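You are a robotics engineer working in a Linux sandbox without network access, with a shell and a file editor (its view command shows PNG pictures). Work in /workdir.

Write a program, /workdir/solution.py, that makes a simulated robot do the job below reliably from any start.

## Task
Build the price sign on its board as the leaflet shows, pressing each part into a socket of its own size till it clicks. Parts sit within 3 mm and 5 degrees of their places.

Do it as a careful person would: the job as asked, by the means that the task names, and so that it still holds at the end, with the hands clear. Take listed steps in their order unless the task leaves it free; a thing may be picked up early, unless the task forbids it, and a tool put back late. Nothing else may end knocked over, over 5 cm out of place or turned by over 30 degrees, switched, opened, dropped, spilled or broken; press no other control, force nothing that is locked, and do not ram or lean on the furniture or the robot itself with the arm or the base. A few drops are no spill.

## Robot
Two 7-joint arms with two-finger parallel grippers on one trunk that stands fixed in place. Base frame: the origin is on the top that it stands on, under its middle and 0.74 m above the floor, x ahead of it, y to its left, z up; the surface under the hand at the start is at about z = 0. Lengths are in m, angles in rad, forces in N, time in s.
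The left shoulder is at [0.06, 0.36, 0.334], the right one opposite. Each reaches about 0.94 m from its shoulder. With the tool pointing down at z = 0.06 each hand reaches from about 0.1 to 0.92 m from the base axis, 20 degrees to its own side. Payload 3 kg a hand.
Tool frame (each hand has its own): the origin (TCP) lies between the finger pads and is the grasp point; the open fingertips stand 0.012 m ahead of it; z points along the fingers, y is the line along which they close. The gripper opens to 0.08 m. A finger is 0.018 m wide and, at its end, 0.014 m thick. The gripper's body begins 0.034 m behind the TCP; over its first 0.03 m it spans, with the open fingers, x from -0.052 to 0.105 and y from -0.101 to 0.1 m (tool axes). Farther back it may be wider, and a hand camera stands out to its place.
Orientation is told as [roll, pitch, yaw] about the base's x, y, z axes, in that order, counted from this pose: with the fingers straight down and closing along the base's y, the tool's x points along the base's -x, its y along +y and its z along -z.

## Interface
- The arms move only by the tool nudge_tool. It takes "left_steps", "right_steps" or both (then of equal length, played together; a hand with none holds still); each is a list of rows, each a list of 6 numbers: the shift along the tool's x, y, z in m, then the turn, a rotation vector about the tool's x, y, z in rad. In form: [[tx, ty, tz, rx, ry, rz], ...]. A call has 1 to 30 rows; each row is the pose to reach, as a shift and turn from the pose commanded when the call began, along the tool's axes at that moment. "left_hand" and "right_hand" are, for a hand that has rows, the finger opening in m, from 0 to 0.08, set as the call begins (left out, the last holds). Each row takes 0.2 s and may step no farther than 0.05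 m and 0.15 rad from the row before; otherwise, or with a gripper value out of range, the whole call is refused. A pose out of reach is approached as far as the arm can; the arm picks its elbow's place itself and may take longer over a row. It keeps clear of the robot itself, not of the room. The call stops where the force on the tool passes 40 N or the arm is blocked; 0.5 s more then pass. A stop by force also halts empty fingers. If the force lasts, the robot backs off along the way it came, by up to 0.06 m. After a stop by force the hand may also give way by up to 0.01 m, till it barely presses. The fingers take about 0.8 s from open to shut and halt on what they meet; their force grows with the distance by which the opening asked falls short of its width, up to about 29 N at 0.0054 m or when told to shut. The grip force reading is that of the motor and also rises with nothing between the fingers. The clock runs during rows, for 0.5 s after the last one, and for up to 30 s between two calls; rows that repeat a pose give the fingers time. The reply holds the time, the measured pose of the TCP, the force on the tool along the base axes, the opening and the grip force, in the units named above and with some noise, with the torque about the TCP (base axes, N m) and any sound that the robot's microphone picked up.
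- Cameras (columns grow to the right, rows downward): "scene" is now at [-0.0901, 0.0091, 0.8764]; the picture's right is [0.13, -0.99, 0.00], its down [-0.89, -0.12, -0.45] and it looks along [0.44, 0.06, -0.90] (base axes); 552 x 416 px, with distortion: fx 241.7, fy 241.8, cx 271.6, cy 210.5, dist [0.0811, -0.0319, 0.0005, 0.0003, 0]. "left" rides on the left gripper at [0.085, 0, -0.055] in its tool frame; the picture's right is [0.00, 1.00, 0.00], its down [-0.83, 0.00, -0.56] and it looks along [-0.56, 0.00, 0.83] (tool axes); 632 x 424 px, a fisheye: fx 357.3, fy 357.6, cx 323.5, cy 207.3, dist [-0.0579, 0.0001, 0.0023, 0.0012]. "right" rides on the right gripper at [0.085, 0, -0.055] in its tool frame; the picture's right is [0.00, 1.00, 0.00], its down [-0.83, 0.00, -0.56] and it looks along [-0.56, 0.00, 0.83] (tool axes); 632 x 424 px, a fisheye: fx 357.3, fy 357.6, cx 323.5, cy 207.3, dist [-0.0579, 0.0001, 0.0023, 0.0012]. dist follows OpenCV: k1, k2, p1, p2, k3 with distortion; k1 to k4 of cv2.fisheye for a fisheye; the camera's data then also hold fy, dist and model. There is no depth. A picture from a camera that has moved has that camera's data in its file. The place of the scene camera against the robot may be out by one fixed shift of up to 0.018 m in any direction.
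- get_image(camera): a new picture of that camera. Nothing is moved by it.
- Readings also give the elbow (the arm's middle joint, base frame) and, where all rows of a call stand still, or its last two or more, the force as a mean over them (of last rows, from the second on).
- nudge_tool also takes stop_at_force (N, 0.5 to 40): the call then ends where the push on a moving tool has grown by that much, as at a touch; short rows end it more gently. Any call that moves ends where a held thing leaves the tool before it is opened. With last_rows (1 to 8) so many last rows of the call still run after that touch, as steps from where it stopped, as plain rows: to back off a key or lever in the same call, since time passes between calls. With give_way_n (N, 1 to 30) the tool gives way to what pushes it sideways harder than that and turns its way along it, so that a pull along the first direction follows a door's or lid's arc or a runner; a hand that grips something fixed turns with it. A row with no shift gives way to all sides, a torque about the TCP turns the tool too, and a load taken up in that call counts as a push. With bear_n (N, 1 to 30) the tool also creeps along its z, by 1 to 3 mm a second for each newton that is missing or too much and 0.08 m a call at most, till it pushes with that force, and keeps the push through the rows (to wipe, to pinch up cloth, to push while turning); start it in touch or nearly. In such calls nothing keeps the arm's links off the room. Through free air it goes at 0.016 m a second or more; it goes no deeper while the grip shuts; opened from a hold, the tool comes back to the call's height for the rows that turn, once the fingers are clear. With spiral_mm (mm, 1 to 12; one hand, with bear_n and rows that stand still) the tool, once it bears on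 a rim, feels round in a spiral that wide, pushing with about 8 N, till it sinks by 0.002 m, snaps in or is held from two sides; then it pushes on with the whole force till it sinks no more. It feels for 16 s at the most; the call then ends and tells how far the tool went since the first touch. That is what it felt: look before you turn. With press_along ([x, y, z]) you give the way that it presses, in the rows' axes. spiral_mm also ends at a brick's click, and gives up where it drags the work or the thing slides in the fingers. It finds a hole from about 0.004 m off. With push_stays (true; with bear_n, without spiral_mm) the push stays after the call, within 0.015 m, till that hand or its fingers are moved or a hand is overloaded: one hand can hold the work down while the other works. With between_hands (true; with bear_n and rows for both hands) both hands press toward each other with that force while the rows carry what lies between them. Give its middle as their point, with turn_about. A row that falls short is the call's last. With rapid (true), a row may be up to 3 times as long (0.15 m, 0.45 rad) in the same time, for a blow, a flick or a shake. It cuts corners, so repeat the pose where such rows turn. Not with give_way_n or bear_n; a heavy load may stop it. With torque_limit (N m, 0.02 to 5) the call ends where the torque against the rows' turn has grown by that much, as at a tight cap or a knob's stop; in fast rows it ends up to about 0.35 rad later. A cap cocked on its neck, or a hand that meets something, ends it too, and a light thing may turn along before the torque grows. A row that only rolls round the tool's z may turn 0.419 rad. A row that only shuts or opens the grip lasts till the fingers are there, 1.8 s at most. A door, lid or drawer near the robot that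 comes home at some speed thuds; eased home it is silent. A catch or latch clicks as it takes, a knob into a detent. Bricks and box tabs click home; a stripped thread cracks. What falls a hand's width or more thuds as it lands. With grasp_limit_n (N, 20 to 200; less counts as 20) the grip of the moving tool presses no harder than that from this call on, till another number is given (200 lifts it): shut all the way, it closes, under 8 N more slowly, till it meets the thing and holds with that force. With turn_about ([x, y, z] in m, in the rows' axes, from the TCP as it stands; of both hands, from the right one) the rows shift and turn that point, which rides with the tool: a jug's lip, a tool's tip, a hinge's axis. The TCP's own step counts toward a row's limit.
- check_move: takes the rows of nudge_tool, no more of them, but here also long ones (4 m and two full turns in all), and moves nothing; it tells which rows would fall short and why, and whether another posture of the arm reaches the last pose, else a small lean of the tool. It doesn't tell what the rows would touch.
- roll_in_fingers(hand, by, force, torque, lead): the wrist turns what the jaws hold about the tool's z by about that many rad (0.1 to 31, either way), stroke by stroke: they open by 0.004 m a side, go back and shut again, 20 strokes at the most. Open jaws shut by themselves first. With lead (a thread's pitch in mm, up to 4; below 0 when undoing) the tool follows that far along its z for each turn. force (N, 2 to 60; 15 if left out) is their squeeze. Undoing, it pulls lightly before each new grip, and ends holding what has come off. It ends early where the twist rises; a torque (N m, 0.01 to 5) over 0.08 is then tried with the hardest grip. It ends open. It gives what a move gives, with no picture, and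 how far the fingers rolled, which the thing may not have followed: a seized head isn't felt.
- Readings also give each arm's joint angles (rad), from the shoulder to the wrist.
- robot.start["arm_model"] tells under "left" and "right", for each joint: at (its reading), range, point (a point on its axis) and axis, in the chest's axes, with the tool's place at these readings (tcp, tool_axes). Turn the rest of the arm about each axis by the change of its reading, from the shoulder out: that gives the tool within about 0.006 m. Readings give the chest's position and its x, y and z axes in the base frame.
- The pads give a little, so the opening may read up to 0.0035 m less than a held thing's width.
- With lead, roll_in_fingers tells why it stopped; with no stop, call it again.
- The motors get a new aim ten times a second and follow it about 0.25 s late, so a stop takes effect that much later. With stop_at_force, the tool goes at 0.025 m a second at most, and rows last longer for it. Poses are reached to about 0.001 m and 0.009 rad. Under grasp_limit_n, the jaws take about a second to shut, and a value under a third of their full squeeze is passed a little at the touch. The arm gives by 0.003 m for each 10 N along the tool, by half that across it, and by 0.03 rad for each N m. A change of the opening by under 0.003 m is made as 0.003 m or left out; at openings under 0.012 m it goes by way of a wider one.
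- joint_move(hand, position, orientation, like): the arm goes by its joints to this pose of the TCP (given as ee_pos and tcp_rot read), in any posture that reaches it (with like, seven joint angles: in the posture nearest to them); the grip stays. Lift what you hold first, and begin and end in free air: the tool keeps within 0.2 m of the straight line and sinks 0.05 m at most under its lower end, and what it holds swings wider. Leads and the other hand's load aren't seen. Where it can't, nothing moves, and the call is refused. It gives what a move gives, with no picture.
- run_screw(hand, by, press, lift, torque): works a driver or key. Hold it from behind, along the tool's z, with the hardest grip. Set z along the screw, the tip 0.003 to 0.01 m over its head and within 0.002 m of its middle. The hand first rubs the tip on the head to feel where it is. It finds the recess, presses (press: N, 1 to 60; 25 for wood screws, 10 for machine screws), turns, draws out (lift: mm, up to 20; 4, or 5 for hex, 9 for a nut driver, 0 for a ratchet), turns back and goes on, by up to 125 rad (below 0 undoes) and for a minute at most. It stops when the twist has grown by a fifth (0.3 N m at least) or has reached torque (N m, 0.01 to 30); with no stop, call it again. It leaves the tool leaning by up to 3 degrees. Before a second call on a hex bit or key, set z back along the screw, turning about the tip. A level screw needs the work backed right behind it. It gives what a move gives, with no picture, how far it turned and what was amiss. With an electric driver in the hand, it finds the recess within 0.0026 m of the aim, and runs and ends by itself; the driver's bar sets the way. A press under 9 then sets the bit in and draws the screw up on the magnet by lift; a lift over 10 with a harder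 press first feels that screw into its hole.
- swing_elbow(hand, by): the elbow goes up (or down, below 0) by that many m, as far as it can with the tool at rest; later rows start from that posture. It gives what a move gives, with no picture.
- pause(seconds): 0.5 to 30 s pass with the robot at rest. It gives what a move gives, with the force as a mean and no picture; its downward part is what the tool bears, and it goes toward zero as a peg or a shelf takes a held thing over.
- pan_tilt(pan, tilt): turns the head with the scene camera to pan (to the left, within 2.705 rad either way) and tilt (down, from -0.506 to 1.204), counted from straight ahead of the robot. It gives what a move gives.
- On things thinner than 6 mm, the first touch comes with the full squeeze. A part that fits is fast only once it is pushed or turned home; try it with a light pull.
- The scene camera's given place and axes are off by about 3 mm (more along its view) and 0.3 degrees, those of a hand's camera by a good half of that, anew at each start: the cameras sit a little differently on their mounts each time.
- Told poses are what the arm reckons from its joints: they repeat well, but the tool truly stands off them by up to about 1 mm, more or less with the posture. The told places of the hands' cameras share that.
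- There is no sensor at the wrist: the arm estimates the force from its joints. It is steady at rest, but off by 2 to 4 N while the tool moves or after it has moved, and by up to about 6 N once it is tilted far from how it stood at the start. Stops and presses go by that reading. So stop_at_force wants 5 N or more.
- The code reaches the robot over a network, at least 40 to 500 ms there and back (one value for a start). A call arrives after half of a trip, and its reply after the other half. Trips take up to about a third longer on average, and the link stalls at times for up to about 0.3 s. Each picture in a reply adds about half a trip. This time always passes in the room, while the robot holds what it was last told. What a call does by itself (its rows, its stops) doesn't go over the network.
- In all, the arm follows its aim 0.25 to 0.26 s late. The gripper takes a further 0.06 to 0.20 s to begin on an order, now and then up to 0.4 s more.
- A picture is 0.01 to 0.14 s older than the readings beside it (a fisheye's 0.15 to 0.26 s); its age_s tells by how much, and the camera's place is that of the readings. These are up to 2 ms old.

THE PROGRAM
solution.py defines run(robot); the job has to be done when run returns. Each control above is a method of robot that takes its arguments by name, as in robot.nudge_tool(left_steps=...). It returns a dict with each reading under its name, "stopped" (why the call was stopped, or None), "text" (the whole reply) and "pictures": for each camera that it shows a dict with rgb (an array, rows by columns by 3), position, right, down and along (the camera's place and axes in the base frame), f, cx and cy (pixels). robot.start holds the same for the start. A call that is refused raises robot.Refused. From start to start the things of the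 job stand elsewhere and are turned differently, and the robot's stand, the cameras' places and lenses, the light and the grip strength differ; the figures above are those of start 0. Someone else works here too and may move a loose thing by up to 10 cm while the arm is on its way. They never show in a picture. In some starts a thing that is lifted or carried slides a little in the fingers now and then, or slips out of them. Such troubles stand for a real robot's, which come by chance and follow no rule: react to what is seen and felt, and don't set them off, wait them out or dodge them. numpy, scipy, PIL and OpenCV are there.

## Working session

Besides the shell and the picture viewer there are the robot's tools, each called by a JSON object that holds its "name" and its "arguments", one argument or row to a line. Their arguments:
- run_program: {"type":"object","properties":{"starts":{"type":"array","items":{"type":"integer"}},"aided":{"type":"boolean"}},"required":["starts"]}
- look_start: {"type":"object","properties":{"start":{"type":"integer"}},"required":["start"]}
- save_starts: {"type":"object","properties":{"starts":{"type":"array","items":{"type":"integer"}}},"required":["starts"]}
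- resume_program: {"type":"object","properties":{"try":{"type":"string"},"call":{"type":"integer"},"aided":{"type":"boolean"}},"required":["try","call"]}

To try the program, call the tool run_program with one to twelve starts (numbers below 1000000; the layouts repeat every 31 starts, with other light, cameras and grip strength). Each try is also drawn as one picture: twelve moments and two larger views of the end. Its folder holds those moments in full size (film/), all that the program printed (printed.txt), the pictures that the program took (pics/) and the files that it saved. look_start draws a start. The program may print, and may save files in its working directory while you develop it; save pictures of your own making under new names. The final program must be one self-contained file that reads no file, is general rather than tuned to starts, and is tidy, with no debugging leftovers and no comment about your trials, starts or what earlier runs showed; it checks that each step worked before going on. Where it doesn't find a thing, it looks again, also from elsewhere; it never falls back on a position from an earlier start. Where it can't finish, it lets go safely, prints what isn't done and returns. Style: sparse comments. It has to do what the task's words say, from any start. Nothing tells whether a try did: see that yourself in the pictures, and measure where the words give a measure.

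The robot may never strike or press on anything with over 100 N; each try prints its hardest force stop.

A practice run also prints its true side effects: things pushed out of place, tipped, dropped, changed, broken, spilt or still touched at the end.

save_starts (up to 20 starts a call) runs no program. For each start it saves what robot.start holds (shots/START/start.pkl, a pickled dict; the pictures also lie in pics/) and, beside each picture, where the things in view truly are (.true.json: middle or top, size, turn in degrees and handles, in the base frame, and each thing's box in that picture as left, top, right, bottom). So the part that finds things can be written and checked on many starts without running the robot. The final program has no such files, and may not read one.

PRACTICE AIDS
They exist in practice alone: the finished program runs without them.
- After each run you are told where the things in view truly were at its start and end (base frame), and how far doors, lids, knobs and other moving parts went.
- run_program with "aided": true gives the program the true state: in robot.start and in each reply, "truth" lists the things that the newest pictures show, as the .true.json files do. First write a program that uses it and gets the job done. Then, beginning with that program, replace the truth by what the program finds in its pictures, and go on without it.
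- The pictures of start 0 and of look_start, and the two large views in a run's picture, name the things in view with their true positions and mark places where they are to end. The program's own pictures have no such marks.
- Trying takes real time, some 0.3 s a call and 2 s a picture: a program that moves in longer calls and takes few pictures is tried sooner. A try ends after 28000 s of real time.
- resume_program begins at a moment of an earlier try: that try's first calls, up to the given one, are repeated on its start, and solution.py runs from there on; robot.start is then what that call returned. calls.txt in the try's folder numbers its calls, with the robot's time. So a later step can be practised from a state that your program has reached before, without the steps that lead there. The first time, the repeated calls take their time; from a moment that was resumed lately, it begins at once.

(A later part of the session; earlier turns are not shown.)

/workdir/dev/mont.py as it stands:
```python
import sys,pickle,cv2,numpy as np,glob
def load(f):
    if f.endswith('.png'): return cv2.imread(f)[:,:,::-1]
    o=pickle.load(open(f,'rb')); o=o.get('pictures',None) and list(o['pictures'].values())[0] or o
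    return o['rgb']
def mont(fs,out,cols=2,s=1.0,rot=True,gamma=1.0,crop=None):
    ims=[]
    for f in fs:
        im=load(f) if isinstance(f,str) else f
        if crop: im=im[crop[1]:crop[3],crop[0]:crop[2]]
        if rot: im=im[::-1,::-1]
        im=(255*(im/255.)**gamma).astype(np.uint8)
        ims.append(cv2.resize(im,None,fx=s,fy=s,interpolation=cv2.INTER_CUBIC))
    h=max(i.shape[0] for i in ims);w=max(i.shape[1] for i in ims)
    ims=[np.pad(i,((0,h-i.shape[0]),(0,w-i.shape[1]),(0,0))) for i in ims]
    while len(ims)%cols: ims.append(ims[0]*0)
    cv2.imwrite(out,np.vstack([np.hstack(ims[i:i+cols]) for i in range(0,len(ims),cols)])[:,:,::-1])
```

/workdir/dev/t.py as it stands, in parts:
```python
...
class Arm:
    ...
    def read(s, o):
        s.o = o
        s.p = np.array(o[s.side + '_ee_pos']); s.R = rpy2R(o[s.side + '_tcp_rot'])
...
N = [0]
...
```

View /workdir/dev/m0.png

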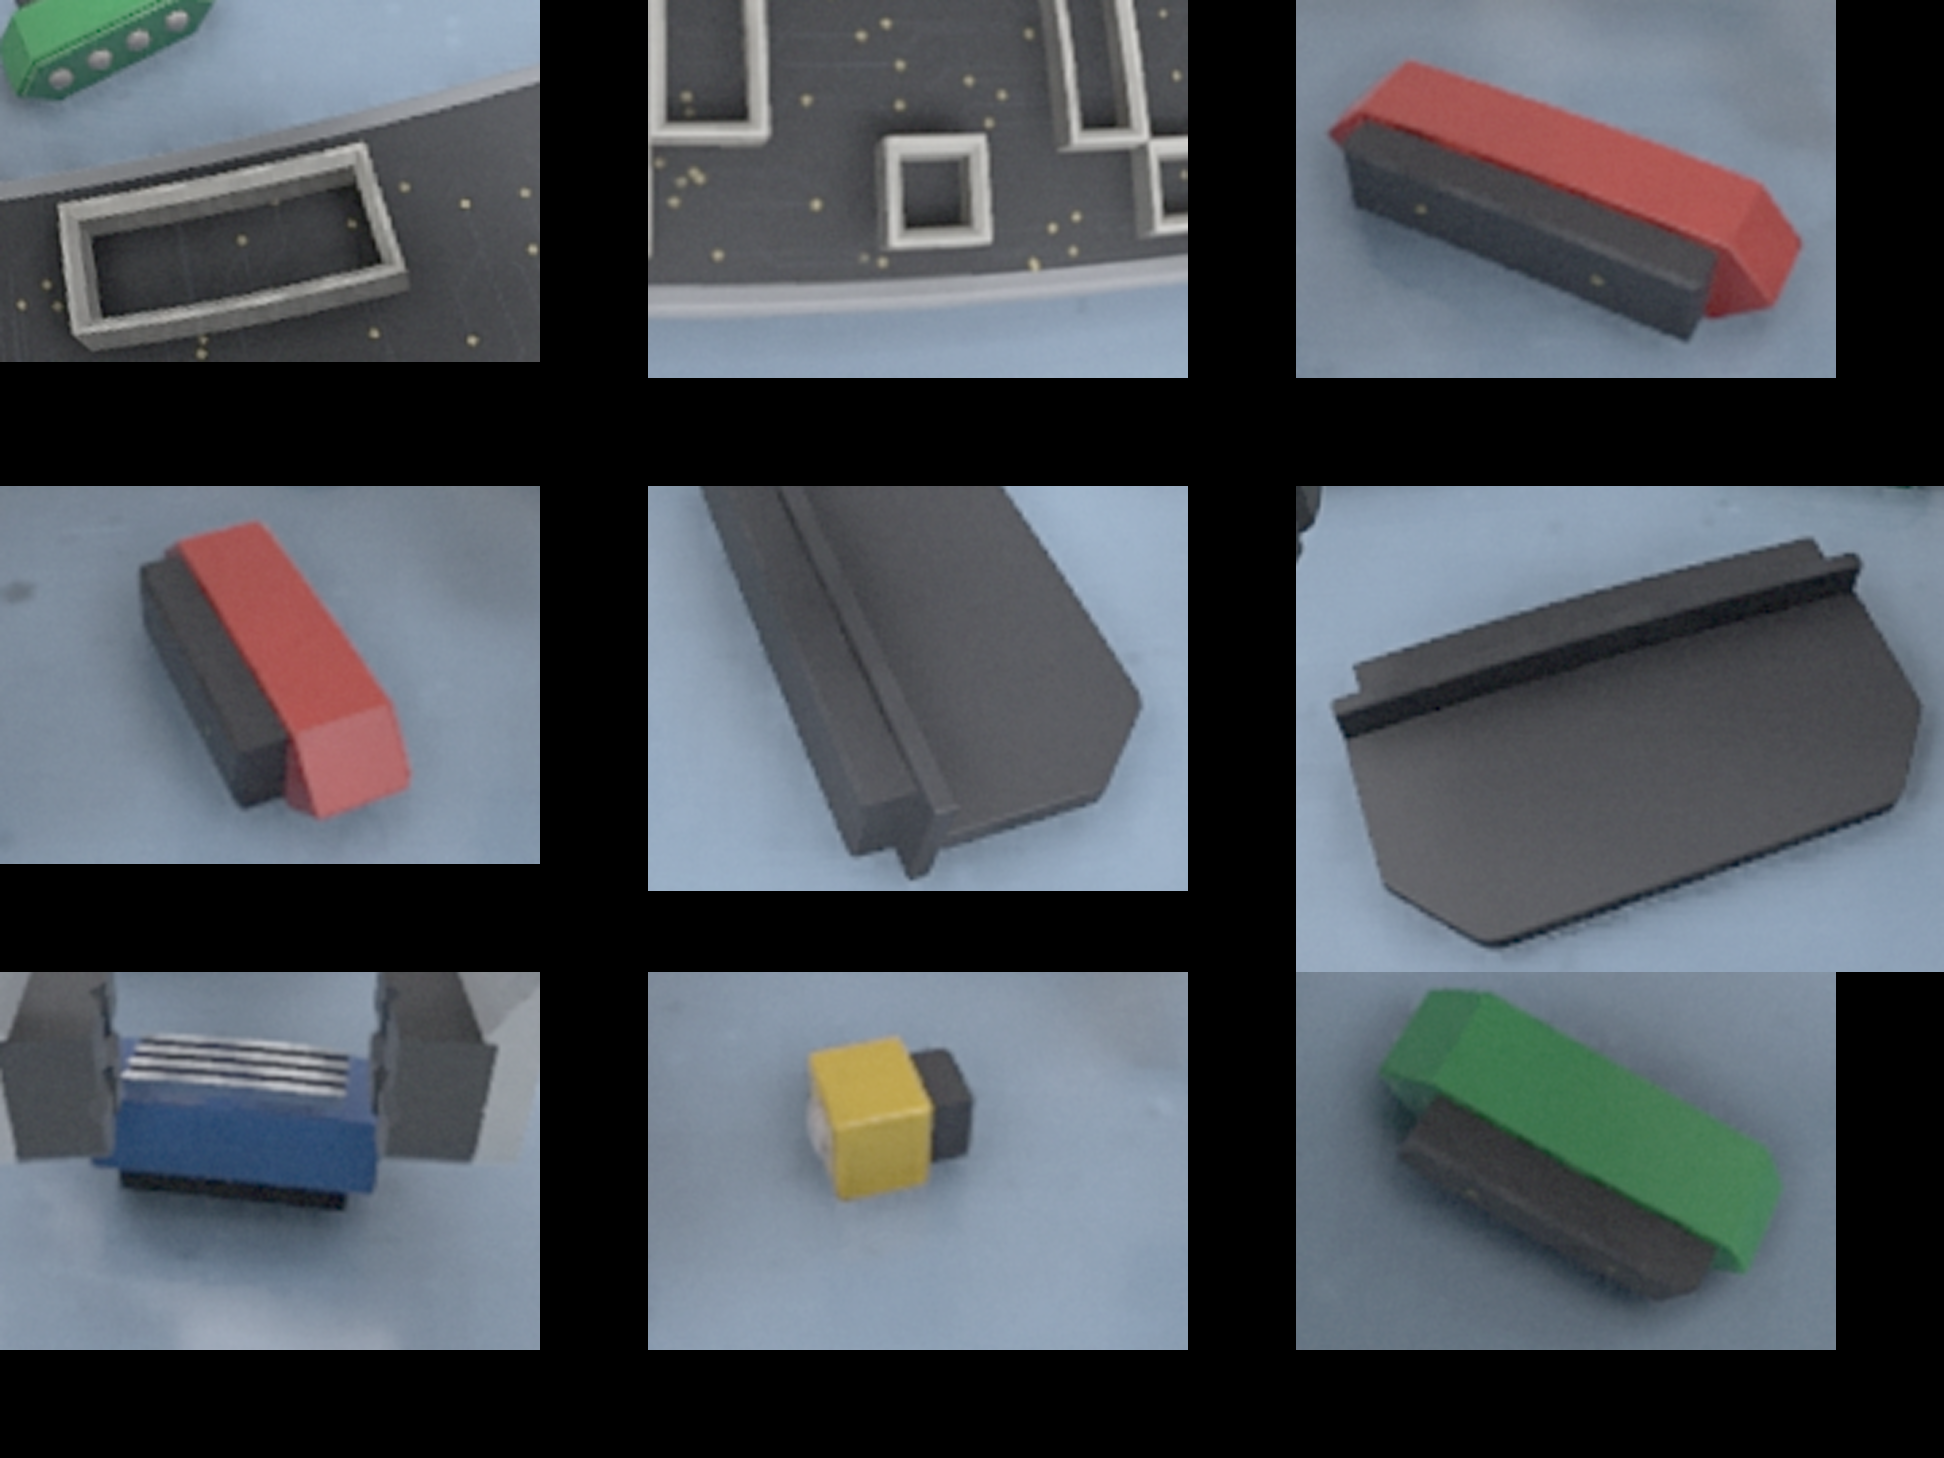

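```bash
cd /workdir; mkdir -p src; cat > src/a_head.py <<'EOF'
"""Build the price sign: find the parts, turn them upright from hand to hand, press them home."""
import itertools
from collections import namedtuple

import cv2
import numpy as np
from scipy import ndimage
from scipy.spatial import ConvexHull
from scipy.spatial.transform import Rotation

MM = 0.001
UP = np.array([0.0, 0.0, 1.0])
DOWN = np.diag([-1.0, 1.0, -1.0])


def unit(v):
    v = np.asarray(v, float)
    return v / (np.linalg.norm(v, axis=-1, keepdims=True) + 1e-12)


def pose(p=(0, 0, 0), R=None):
    T = np.eye(4)
    T[:3, 3] = p
    if R is not None:
        T[:3, :3] = R
    return T


def spin(axis, angle):
    return pose(R=Rotation.from_rotvec(np.eye(3)['xyz'.index(axis)] * angle).as_matrix())


def twist(v):
    return pose(v[:3], Rotation.from_rotvec(v[3:]).as_matrix())


def untwist(T):
    return np.r_[T[:3, 3], Rotation.from_matrix(T[:3, :3]).as_rotvec()]


def inv(T):
    return pose(-T[:3, :3].T @ T[:3, 3], T[:3, :3].T)


def apply(T, P):
    return np.asarray(P) @ T[:3, :3].T + T[:3, 3]


def shifted(T, v):
    return pose(v) @ T


def aimed(p, z, x):
    z = unit(z)
    x = unit(np.asarray(x, float) - z * np.dot(x, z))
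    return pose(p, np.c_[x, np.cross(z, x), z])


def heading(T):
    return np.arctan2(T[1, 0], T[0, 0])


def apart(A, B):
    return np.linalg.norm(A[:2, 3] - B[:2, 3])


EOF
cat > src/b_shape.py <<'EOF'
# ---------------------------------------------------------------- shapes

class Solid:
    """A convex piece of one colour."""

    def __init__(self, corners, colour):
        self.V, self.colour = np.array(corners, float), colour
        planes = np.unique(ConvexHull(self.V).equations.round(7) + 0.0, axis=0)
        self.N, self.d = planes[:, :3], planes[:, 3]

    def moved(self, T):
        other = object.__new__(Solid)
        other.V, other.colour, other.N = apply(T, self.V), self.colour, self.N @ T[:3, :3].T
        other.d = self.d - other.N @ T[:3, 3]
        return other

    def edges(self):
        on = abs(self.V @ self.N.T + self.d) < 1e-6
        for i, j in itertools.combinations(range(len(self.V)), 2):
            faces = np.flatnonzero(on[i] & on[j])
            if len(faces) == 2:
                yield self.V[i], self.V[j], self.N[faces[0]], self.N[faces[1]]

    def depth(self, eye, rays):
        """Distance along each ray to the solid, infinite for a miss."""
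        slope = rays @ self.N.T
        t = -(self.N @ eye + self.d) / np.where(slope == 0, 1e-12, slope)
        near, far = np.where(slope < 0, t, 0).max(1), np.where(slope >= 0, t, np.inf).min(1)
        return np.where(near < far, near, np.inf)


def box(x, y, z, colour):
    """Sizes in mm; a single number is a length about zero."""
    spans = [(-s / 2, s / 2) if np.isscalar(s) else s for s in (x, y, z)]
    return Solid(np.array(list(itertools.product(*spans))) * MM, colour)


class Shape:
    """Solids with points strung along their edges."""

    def __init__(self, solids, step=1.5 * MM, above=-1.0):
        self.solids, rows, colours = solids, [], []
        for s in solids:
            for a, b, n1, n2 in s.edges():
                n = int(np.linalg.norm(b - a) / step)
                if min(a[2], b[2]) > above:
                    rows += [np.r_[a + (b - a) * (i + 1) / (n + 1), unit(b - a), n1, n2] for i in range(n)]
                    colours += [s.colour] * n
        self.P, self.along, self.n1, self.n2 = np.split(np.array(rows), 4, axis=1)
        self.colour, self.V = np.array(colours), np.vstack([s.V for s in solids])

    def at(self, T):
        return [s.moved(T) for s in self.solids]


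EOF
cat > src/c_cam.py <<'EOF'
# ---------------------------------------------------------------- pictures

class View:
    """A picture with its camera. Colours are taken relative to the table's."""

    def __init__(self, pic, T=None):
        self.pic, self.rgb = pic, np.asarray(pic['rgb'], np.float32)
        self.size = np.array(self.rgb.shape[1::-1])
        self.T = aimed(pic['position'], pic['along'], pic['right']) if T is None else T
        self.tint = np.array([90, 115, 145], np.float32)
        self.cache = {}

    @property
    def eye(self):
        return self.T[:3, 3]

    def project(self, P):
        q = (np.asarray(P) - self.eye) @ self.T[:3, :3]
        c, k = self.pic, self.pic['dist']
        if c['model'] == 'fisheye':
            r = np.hypot(q[..., 0], q[..., 1]) + 1e-12
            t = np.minimum(np.arctan2(r, q[..., 2]), 1.5)
            g = t * np.polyval([k[3], k[2], k[1], k[0], 1], t * t) / r
            x, y = q[..., 0] * g, q[..., 1] * g
        else:
            x, y = (q[..., i] / np.maximum(q[..., 2], 1e-3) for i in (0, 1))
            r2 = np.minimum(x * x + y * y, 2.5)
            g = np.polyval([k[4], k[1], k[0], 1], r2)
            x, y = x * g + 2 * k[2] * x * y + k[3] * (r2 + 2 * x * x), y * g + k[2] * (r2 + 2 * y * y) + 2 * k[3] * x * y
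        return np.stack([c['f'] * x + c['cx'], c['fy'] * y + c['cy']], -1)

    def rays(self, uv):
        c = self.pic
        K = np.array([[c['f'], 0, c['cx']], [0, c['fy'], c['cy']], [0, 0, 1]])
        undo = cv2.fisheye.undistortPoints if c['model'] == 'fisheye' else cv2.undistortPoints
        xy = undo(np.array(uv, float).reshape(-1, 1, 2), K, np.array(c['dist'], float))[:, 0]
        return unit(np.c_[xy, np.ones(len(xy))]) @ self.T[:3, :3].T

    def ground(self, uv, z=0.0):
        d = self.rays(uv)
        return self.eye + d * ((z - self.eye[2]) / np.minimum(d[:, 2], -1e-3))[:, None]

    def holds(self, uv, margin=2):
        return ((uv > margin) & (uv < self.size - 1 - margin)).all(-1)

    def signal(self, colour):
        """A picture that is high on things of this colour."""
        if colour not in self.cache:
            self.cache[colour] = cv2.GaussianBlur(self.rgb @ (np.float32(SIGNAL[colour]) / self.tint), (0, 0), 0.7)
        return self.cache[colour]


SIGNAL = {'red': (0.8, -0.8, 0), 'green': (-0.8, 1.6, -0.8), 'yellow': (0.2, 0.7, -1), 'blue': (-1.6, 0, 1.0),
          'black': (-0.2, -0.5, -0.8), 'white': (0.3, 0.3, 0.3), 'pad': (-0.2, -0.5, -0.8)}


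def sample(img, uv):
    return ndimage.map_coordinates(img, [uv[..., 1], uv[..., 0]], order=1, mode='nearest')


def first_hit(solids, eye, rays):
    depth = np.array([np.full(len(rays), 9.0)] + [s.depth(eye, rays) for s in solids])
    return depth.min(0), np.array([''] + [s.colour for s in solids])[depth.argmin(0)]


def outline(view, shape, T, others=()):
    """Edge points where the shape is seen against another colour, their outward normals and signals."""
    eye = apply(inv(T), view.eye)
    look = unit(shape.P - eye)
    keep = (look * shape.n1).sum(1) * (look * shape.n2).sum(1) < 0
    keep &= view.holds(view.project(apply(T, shape.P)), 4) & (abs((look * shape.along).sum(1)) < 0.97)
    P, colour = shape.P[keep], shape.colour[keep]
    out = unit(np.cross(look[keep], shape.along[keep]))
    out *= np.sign((out * (shape.n1 + shape.n2)[keep]).sum(1))[:, None]
    far = np.linalg.norm(P - eye, axis=1)
    solids = shape.solids + [s.moved(inv(T)) for s in others]
    depth, inner = first_hit(solids, eye, unit(P - 0.03 * MM * out - eye))
    _, outer = first_hit(solids, eye, unit(P + out * far[:, None] / 250 - eye))
    ok = (depth > far - MM) & (inner == colour) & (outer != colour) & (outer != 'hand')
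    ok &= ~((colour == 'black') & np.isin(outer, ('pad', 'board')))
    P, out, colour, outer = P[ok], out[ok], colour[ok], outer[ok]
    uv = view.project(apply(T, P))
    along = unit(view.project(apply(T, P + 0.1 * MM * shape.along[keep][ok])) - uv)
    normal = along[:, ::-1] * [1, -1]
    normal *= np.sign((normal * (view.project(apply(T, P + 0.1 * MM * out)) - uv)).sum(1))[:, None]
    flip = (colour == 'black') & np.isin(outer, ('red', 'green', 'yellow'))
    normal[flip] *= -1
    return P, normal, np.where(flip, outer, colour)


def find_edges(view, uv, normal, colour, reach):
    """Offset along each normal of the nearest strong fall in that colour's signal, and its steepness."""
    s = np.arange(-reach - 1.5, reach + 1.6, 0.5)
    profile = np.zeros((len(uv), len(s)))
    for c in set(colour):
        m = colour == c
        profile[m] = sample(view.signal(c), uv[m, None] + s[:, None] * normal[m, None])
    fall, s = (profile[:, :-4] - profile[:, 4:]) / 2, s[2:-2]
    peak = (fall[:, 1:-1] >= fall[:, :-2]) & (fall[:, 1:-1] >= fall[:, 2:])
    score = fall[:, 1:-1] * peak * np.exp(-0.5 * (s[1:-1] / reach) ** 2)
    i, k = np.arange(len(uv)), score.argmax(1) + 1
    a, b, c = fall[i, k - 1], fall[i, k], fall[i, k + 1]
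    return s[k] + 0.25 * np.clip((a - c) / np.minimum(a - 2 * b + c, -1e-9), -1, 1), np.where(score.max(1) > 0, b, 0)


Fit = namedtuple('Fit', 'T score count spread')


def fit(view, shape, T, sigma, others=(), reaches=(8, 5, 3, 2, 2), frame=None):
    """Pull the shape's outline onto the picture's edges. Sigma limits the six motions about the frame's axes."""
    frame = T if frame is None else frame
    sigma, x, local = np.maximum(sigma, 1e-7), np.zeros(6), inv(frame) @ T
    for reach in reaches:
        P, normal, colour = outline(view, shape, T, others)
        if len(P) < 12:
            return Fit(T, 0.0, len(P), sigma)
        uv = view.project(apply(T, P))
        offset, steep = find_edges(view, uv, normal, colour, reach)
        J = np.stack([((view.project(apply(frame @ twist(x + e) @ local, P)) - uv) * normal).sum(1) / 1e-5
                      for e in np.eye(6) * 1e-5], 1)
        trust, step = np.clip(steep / 0.04, 0, 1) ** 2, np.zeros(6)
        for scale in (reach, reach / 2, reach / 3, reach / 4):
            w = trust / (1 + ((offset - J @ step) / scale) ** 2) ** 2
            H = J.T @ (J * w[:, None]) + np.diag(sigma ** -2.0)
            step = np.linalg.solve(H, J.T @ (w * offset) - x / sigma ** 2)
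        x = x + step
        T = frame @ twist(x) @ local
    score = np.mean(trust * np.exp(-0.5 * (offset - J @ step) ** 2))
    return Fit(T, score, len(P), np.sqrt(np.diag(np.linalg.inv(H))))


EOF
cat > dev/fing.py <<'EOF'
import pickle,sys
src=''.join(open(f'src/{n}.py').read() for n in ('a_head','b_shape','c_cam')); exec(src)
np.set_printoptions(precision=2,suppress=True,linewidth=150)
def toolpose(o,side): return pose(o[side+'_ee_pos'],Rotation.from_euler('xyz',o[side+'_tcp_rot']).as_matrix()@DOWN)
ims=[]
for i in range(12):
    s=pickle.load(open(f'shots/{i}/start.pkl','rb'))
    for side in ('left','right'):
        v=View(s['pictures'][side]); M=inv(toolpose(s,side))@v.T
        nom=aimed([0.085,0,-0.055],[-0.56,0,0.8285],[0,1,0])
        print(i,side,untwist(inv(nom)@M)*1e3,v.size,v.pic['f'],v.pic['cx'],v.pic['cy'],v.pic['dist'],s[side+'_gripper_width'])
        v.T=nom
        X,Y=np.meshgrid(np.arange(-60,60,0.2)*MM,np.arange(-25,20,0.2)*MM); P=np.stack([X*0+0.0087,X,-Y],-1)
        uv=v.project(P).astype(np.float32); im=cv2.remap(v.pic['rgb'],uv[...,0],uv[...,1],cv2.INTER_CUBIC)
        for y in (-40,40): cv2.line(im,(int((y+60)/0.2),0),(int((y+60)/0.2),225),(255,255,0))
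        cv2.line(im,(0,int(13/0.2)),(600,int(13/0.2)),(255,255,0))
        ims.append(im)
cv2.imwrite('dev/m0.png',np.vstack([np.hstack(ims[i:i+3]) for i in range(0,18,3)])[:,:,::-1])
EOF
python3 dev/fing.py
```

```text
0 left [ 0.6   1.8   1.09 -0.42 -1.2   2.27] [632 424] 357.3 323.5 207.3 [-0.06  0.    0.    0.  ] 0.08
0 right [ 0.3  -1.35 -1.76 -0.22 -1.5  -0.01] [632 424] 357.3 323.5 207.3 [-0.06  0.    0.    0.  ] 0.08
1 left [ 1.11 -1.02 -0.12 -4.44 -0.24 -0.45] [632 424] 357.3 323.5 207.3 [-0.06  0.    0.    0.  ] 0.0801
1 right [-1.8   0.64 -0.41 -4.24 -0.1  -1.58] [632 424] 357.3 323.5 207.3 [-0.06  0.    0.    0.  ] 0.0801
2 left [ 1.9  -0.03 -0.14 -3.47  0.3  -1.05] [632 424] 357.3 323.5 207.3 [-0.06  0.    0.    0.  ] 0.08
2 right [-1.3  -0.33 -0.95 -3.38  0.2  -1.41] [632 424] 357.3 323.5 207.3 [-0.06  0.    0.    0.  ] 0.08
3 left [-1.1   0.91  0.62 -3.97  0.3  -0.58] [632 424] 357.3 323.5 207.3 [-0.06  0.    0.    0.  ] 0.0799
3 right [ 1.47 -0.35 -0.72 -4.52  0.27  0.31] [632 424] 357.3 323.5 207.3 [-0.06  0.    0.    0.  ] 0.0799
4 left [-1.5  -0.72 -0.37 -2.66  1.5  -0.07] [632 424] 357.3 323.5 207.3 [-0.06  0.    0.    0.  ] 0.0799
4 right [ 1.13  0.6   0.2  -3.46  2.33 -0.73] [632 424] 357.3 323.5 207.3 [-0.06  0.    0.    0.  ] 0.0799
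5 left [-0.81  1.35  1.04 -1.22  2.26  2.01] [632 424] 357.3 323.5 207.3 [-0.06  0.    0.    0.  ] 0.08
5 right [ 1.4  -0.6  -1.25 -1.66  1.9   2.01] [632 424] 357.3 323.5 207.3 [-0.06  0.    0.    0.  ] 0.08
6 left [-0.8  -1.71 -1.04 -1.52 -0.5   0.02] [632 424] 357.3 323.5 207.3 [-0.06  0.    0.    0.  ] 0.0801
6 right [ 0.2   1.55  0.2  -0.94 -0.3  -0.09] [632 424] 357.3 323.5 207.3 [-0.06  0.    0.    0.  ] 0.0801
7 left [ 1.7   0.77  0.64 -4.02  0.5   2.36] [632 424] 357.3 323.5 207.3 [-0.06  0.    0.    0.  ] 0.08
7 right [-1.3  -1.13 -1.37 -3.96  1.3   2.4 ] [632 424] 357.3 323.5 207.3 [-0.06  0.    0.    0.  ] 0.08
8 left [-0.9  -1.74 -1.18 -0.08  0.4  -1.52] [632 424] 357.3 323.5 207.3 [-0.06  0.    0.    0.  ] 0.0799
8 right [ 0.1   1.63  0.62 -1.58  0.5  -0.72] [632 424] 357.3 323.5 207.3 [-0.06  0.    0.    0.  ] 0.0799
9 left [ 1.4  -1.11 -0.51 -2.3  -0.5  -1.25] [632 424] 357.3 323.5 207.3 [-0.06  0.    0.    0.  ] 0.08
9 right [-1.5   0.69 -0.13 -2.3  -0.5  -0.78] [632 424] 357.3 323.5 207.3 [-0.06  0.    0.    0.  ] 0.08
10 left [ 1.9  -0.72 -0.37 -2.08 -0.6  -1.47] [632 424] 357.3 323.5 207.3 [-0.06  0.    0.    0.  ] 0.0799
10 right [-1.9  -0.07 -0.45 -3.36 -0.5  -1.92] [632 424] 357.3 323.5 207.3 [-0.06  0.    0.    0.  ] 0.0799
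11 left [ 0.67 -1.71 -1.4  -3.11 -1.82  1.79] [632 424] 357.3 323.5 207.3 [-0.06  0.    0.    0.  ] 0.08
11 right [-1.27  1.58  0.34 -2.8  -0.97  0.55] [632 424] 357.3 323.5 207.3 [-0.06  0.    0.    0.  ] 0.08
```

View /workdir/dev/m0.png

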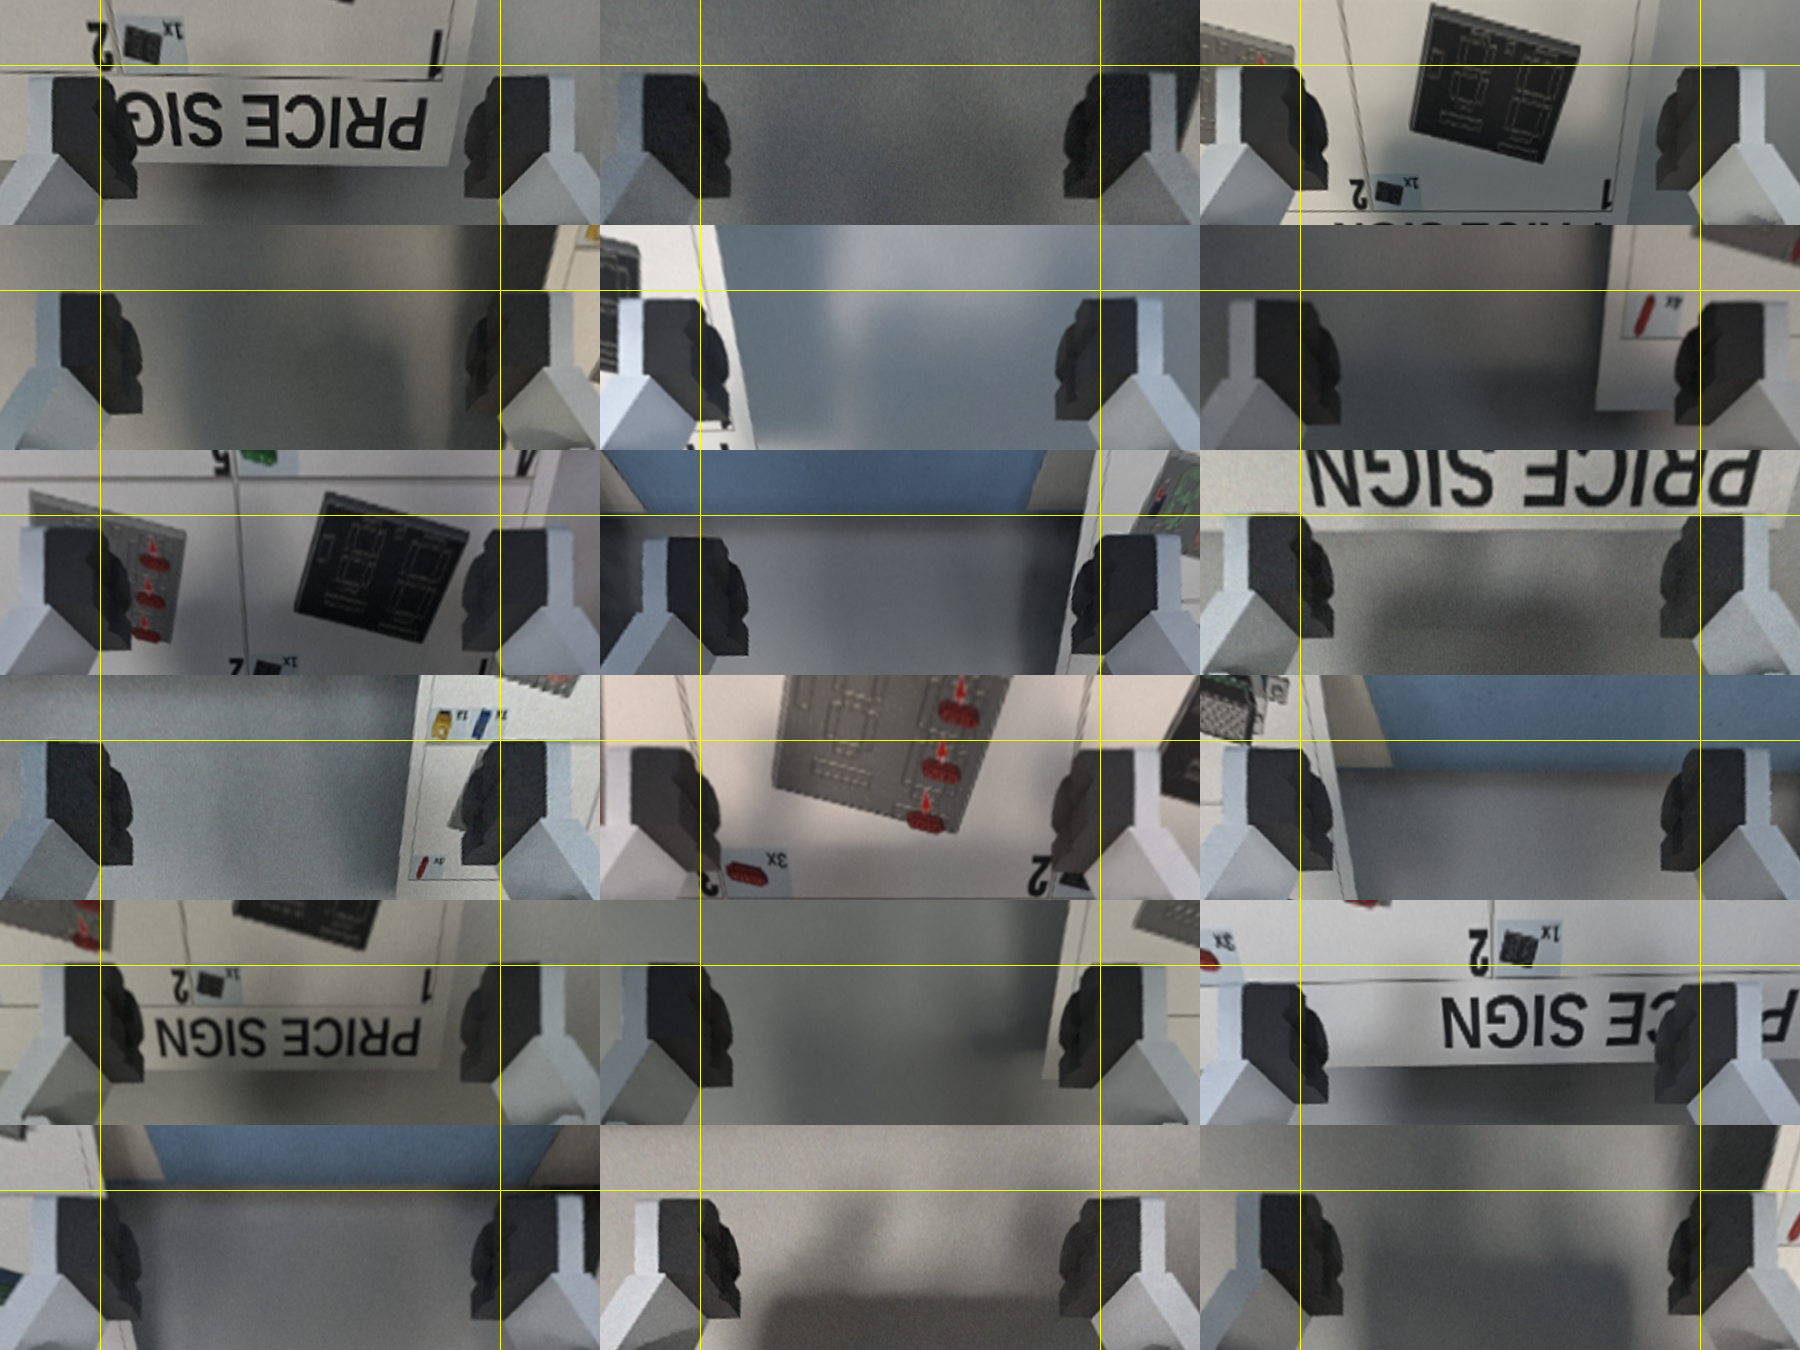

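```bash
cd /workdir; cat > dev/common.py <<'EOF'
import pickle,sys,glob,json,time
def use(*names):
    exec(compile(''.join(open(f'/workdir/src/{n}.py').read() for n in names),'src','exec'),globals())
use('a_head','b_shape','c_cam')
np.set_printoptions(precision=2,suppress=True,linewidth=170)
def toolpose(o,side): return pose(o[side+'_ee_pos'],Rotation.from_euler('xyz',o[side+'_tcp_rot']).as_matrix()@DOWN)
def snapview(f):
    o=pickle.load(open(f,'rb')); side=list(o['pictures'])[0]; return View(o['pictures'][side]),o,side
def overlay(v,items,s=3,pad=25,gamma=0.6,whole=False):
    pts=[]
    for shape,T,others in items:
        P,n,c=outline(v,shape,T,others); pts.append(v.project(apply(T,P)))
    pts=np.vstack(pts); lo=np.maximum(pts.min(0)-pad,0).astype(int); hi=np.minimum(pts.max(0)+pad,v.size).astype(int)
    if whole: lo,hi=np.array([0,0]),v.size
    im=(255*(v.rgb[lo[1]:hi[1],lo[0]:hi[0]]/255)**gamma).astype(np.uint8); im=cv2.resize(im,None,fx=s,fy=s,interpolation=cv2.INTER_CUBIC)
    for p in pts: cv2.circle(im,tuple((((p-lo+0.5)*s-0.5)*16).astype(int)),16,(255,255,0),-1,cv2.LINE_AA,4)
    return im
from mont import mont
EOF
cat > dev/board0.py <<'EOF'
from common import *
S=[]
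for (u,v,dv,du,l1,l2,w) in ((-64.5,-12.5,68.5,27.5,36,50,11),(45,-27.5,54.5,22.5,28,38,9)):
    S+=[[u,v+k*dv,l1,w] for k in (-1,0,1)]+[[u+a*du,v+b*dv/2,w,l2] for a in (-1,1) for b in (-1,1)]
S+=[[104,-27,15,38],[-6,-81,11,11],[-64.5,87,70,12],[45,57,70,12]]
S=np.array(S,float)
def rims(S,c=0.3,t=2.0,ch=1.2,h=6):
    out=[]
    for x,y,l,w in S:
        for ax,sg in itertools.product((0,1),(-1,1)):
            a,b=((l,w),(w,l))[ax]; a=a/2+c; b=b/2+c+t
            pts=np.array([(sg*p,e*b,z) for p,z in ((a,-h),(a+t,-h),(a+t,0),(a+ch,0),(a,-ch)) for e in (-1,1)])
            if ax: pts=pts[:,[1,0,2]]
            out.append(Solid((pts+[x,y,0])*MM,'white'))
    return out
files=[f'runs/004_start3/snap{i:03d}.pkl' for i in range(10,15)]+[f'runs/007_start3/snap{i:03d}.pkl' for i in (3,4,5)]
T0=pose([0.325,0,0.024])@spin('z',-np.pi/2)
views=[snapview(f)[0] for f in files]; Ts=[T0]*len(views)
for it in range(5):
    sh=Shape(rims(S),2*MM,above=-3*MM); rows=[]
    for k,v in enumerate(views):
        f=fit(v,sh,Ts[k],np.array([3e-3]*3+[0.01]*3),reaches=(6,4,2,2) if it==0 else (2,2)); Ts[k]=f.T
        if it==4: print(untwist(inv(T0)@f.T)*1e3,f.score,f.count)
        P,n,c=outline(v,sh,f.T); uv=v.project(apply(f.T,P)); off,st=find_edges(v,uv,n,c,4 if it<2 else 2)
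        for p,u,nn,o,s in zip(P,uv,n,off,st):
            if s<0.04: continue
            d=abs(p[:2]*1e3-S[:,:2])-S[:,2:]/2; e=d.max(1); j=np.flatnonzero((e>0.2)&(e<2.4))
            if len(j)!=1: continue
            j=j[0]; ax=d[j].argmax(); sg=np.sign(p[ax]*1e3-S[j,ax])
            if d[j].min()>-1: continue
            g=(v.project(apply(f.T,p+np.eye(3)[ax]*MM*sg))-u)@nn
            rows.append((j,ax,sg,round(e[j],1),o/g,abs(g)))
    rows=np.array(rows)
    for j in range(18):
        for ax in (0,1):
            r=rows[(rows[:,0]==j)&(rows[:,1]==ax)]
            m=[np.median(r[r[:,2]==sg,4]) if (r[:,2]==sg).sum()>2 else 0 for sg in (-1,1)]
            S[j,ax]+=(m[1]-m[0])/2; S[j,2+ax]+=(m[0]+m[1])
print(S)
for e in np.unique(rows[:,3]): print(e,(rows[:,3]==e).sum(),np.median(rows[rows[:,3]==e,4]))
mont([overlay(views[k],[(sh,Ts[k],())],s=2) for k in (1,3,4,6)],'dev/m0.png',2,1,rot=False)
EOF
python3 dev/board0.py
```

```text
[-0.17  0.27  0.11  4.81 -3.57 -1.31] 0.9537342693980839 976
[ 0.39  0.06  0.67  7.17 -1.13 -1.82] 0.8655829297790939 784
[ 0.4  -1.    0.37  6.7  -1.95 -1.45] 0.9481282272733191 759
[-1.27 -0.81  0.27  3.12 -2.16 -0.58] 0.9313621180772785 755
[-1.07  0.37  0.74  5.21 -2.21 -2.61] 0.8423401012976733 794
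[-2.83  1.25 -0.03 -4.6  -2.23  5.86] 0.5613266675244 822
[ 0.4   0.65  1.18 -2.14 27.9   6.75] 0.16329536436247205 626
[-0.72  0.01 -3.29 -2.05  4.85  7.38] 0.4801145715107917 63
[[-64.47 -81.27  34.76  11.36]
 [-64.5  -12.44  34.56  11.24]
 [-64.46  56.49  34.57  11.16]
 [-91.99 -46.79  11.06  48.7 ]
 [-91.95  21.98  11.03  48.51]
 [-37.08 -46.95  11.17  48.58]
 [-37.05  21.99  11.15  48.52]
 [ 44.99 -82.1   26.43   9.26]
 [ 44.98 -27.71  26.43   9.22]
 [ 44.97  26.84  26.43   9.05]
 [ 22.66 -54.99   9.13  36.42]
 [ 22.67  -0.3    9.15  36.73]
 [ 67.29 -54.94   9.03  36.32]
 [ 67.3   -0.46   9.02  36.41]
 [104.61 -25.69  14.07  36.53]
 [ -5.7  -81.17  10.2   10.2 ]
 [-64.46  86.74  69.06  11.82]
 [ 45.01  57.28  68.95  12.09]]
0.3 1628 -0.00402706999334644
1.5 196 -0.16163703263331164
2.3 2208 0.011530075219168741
```

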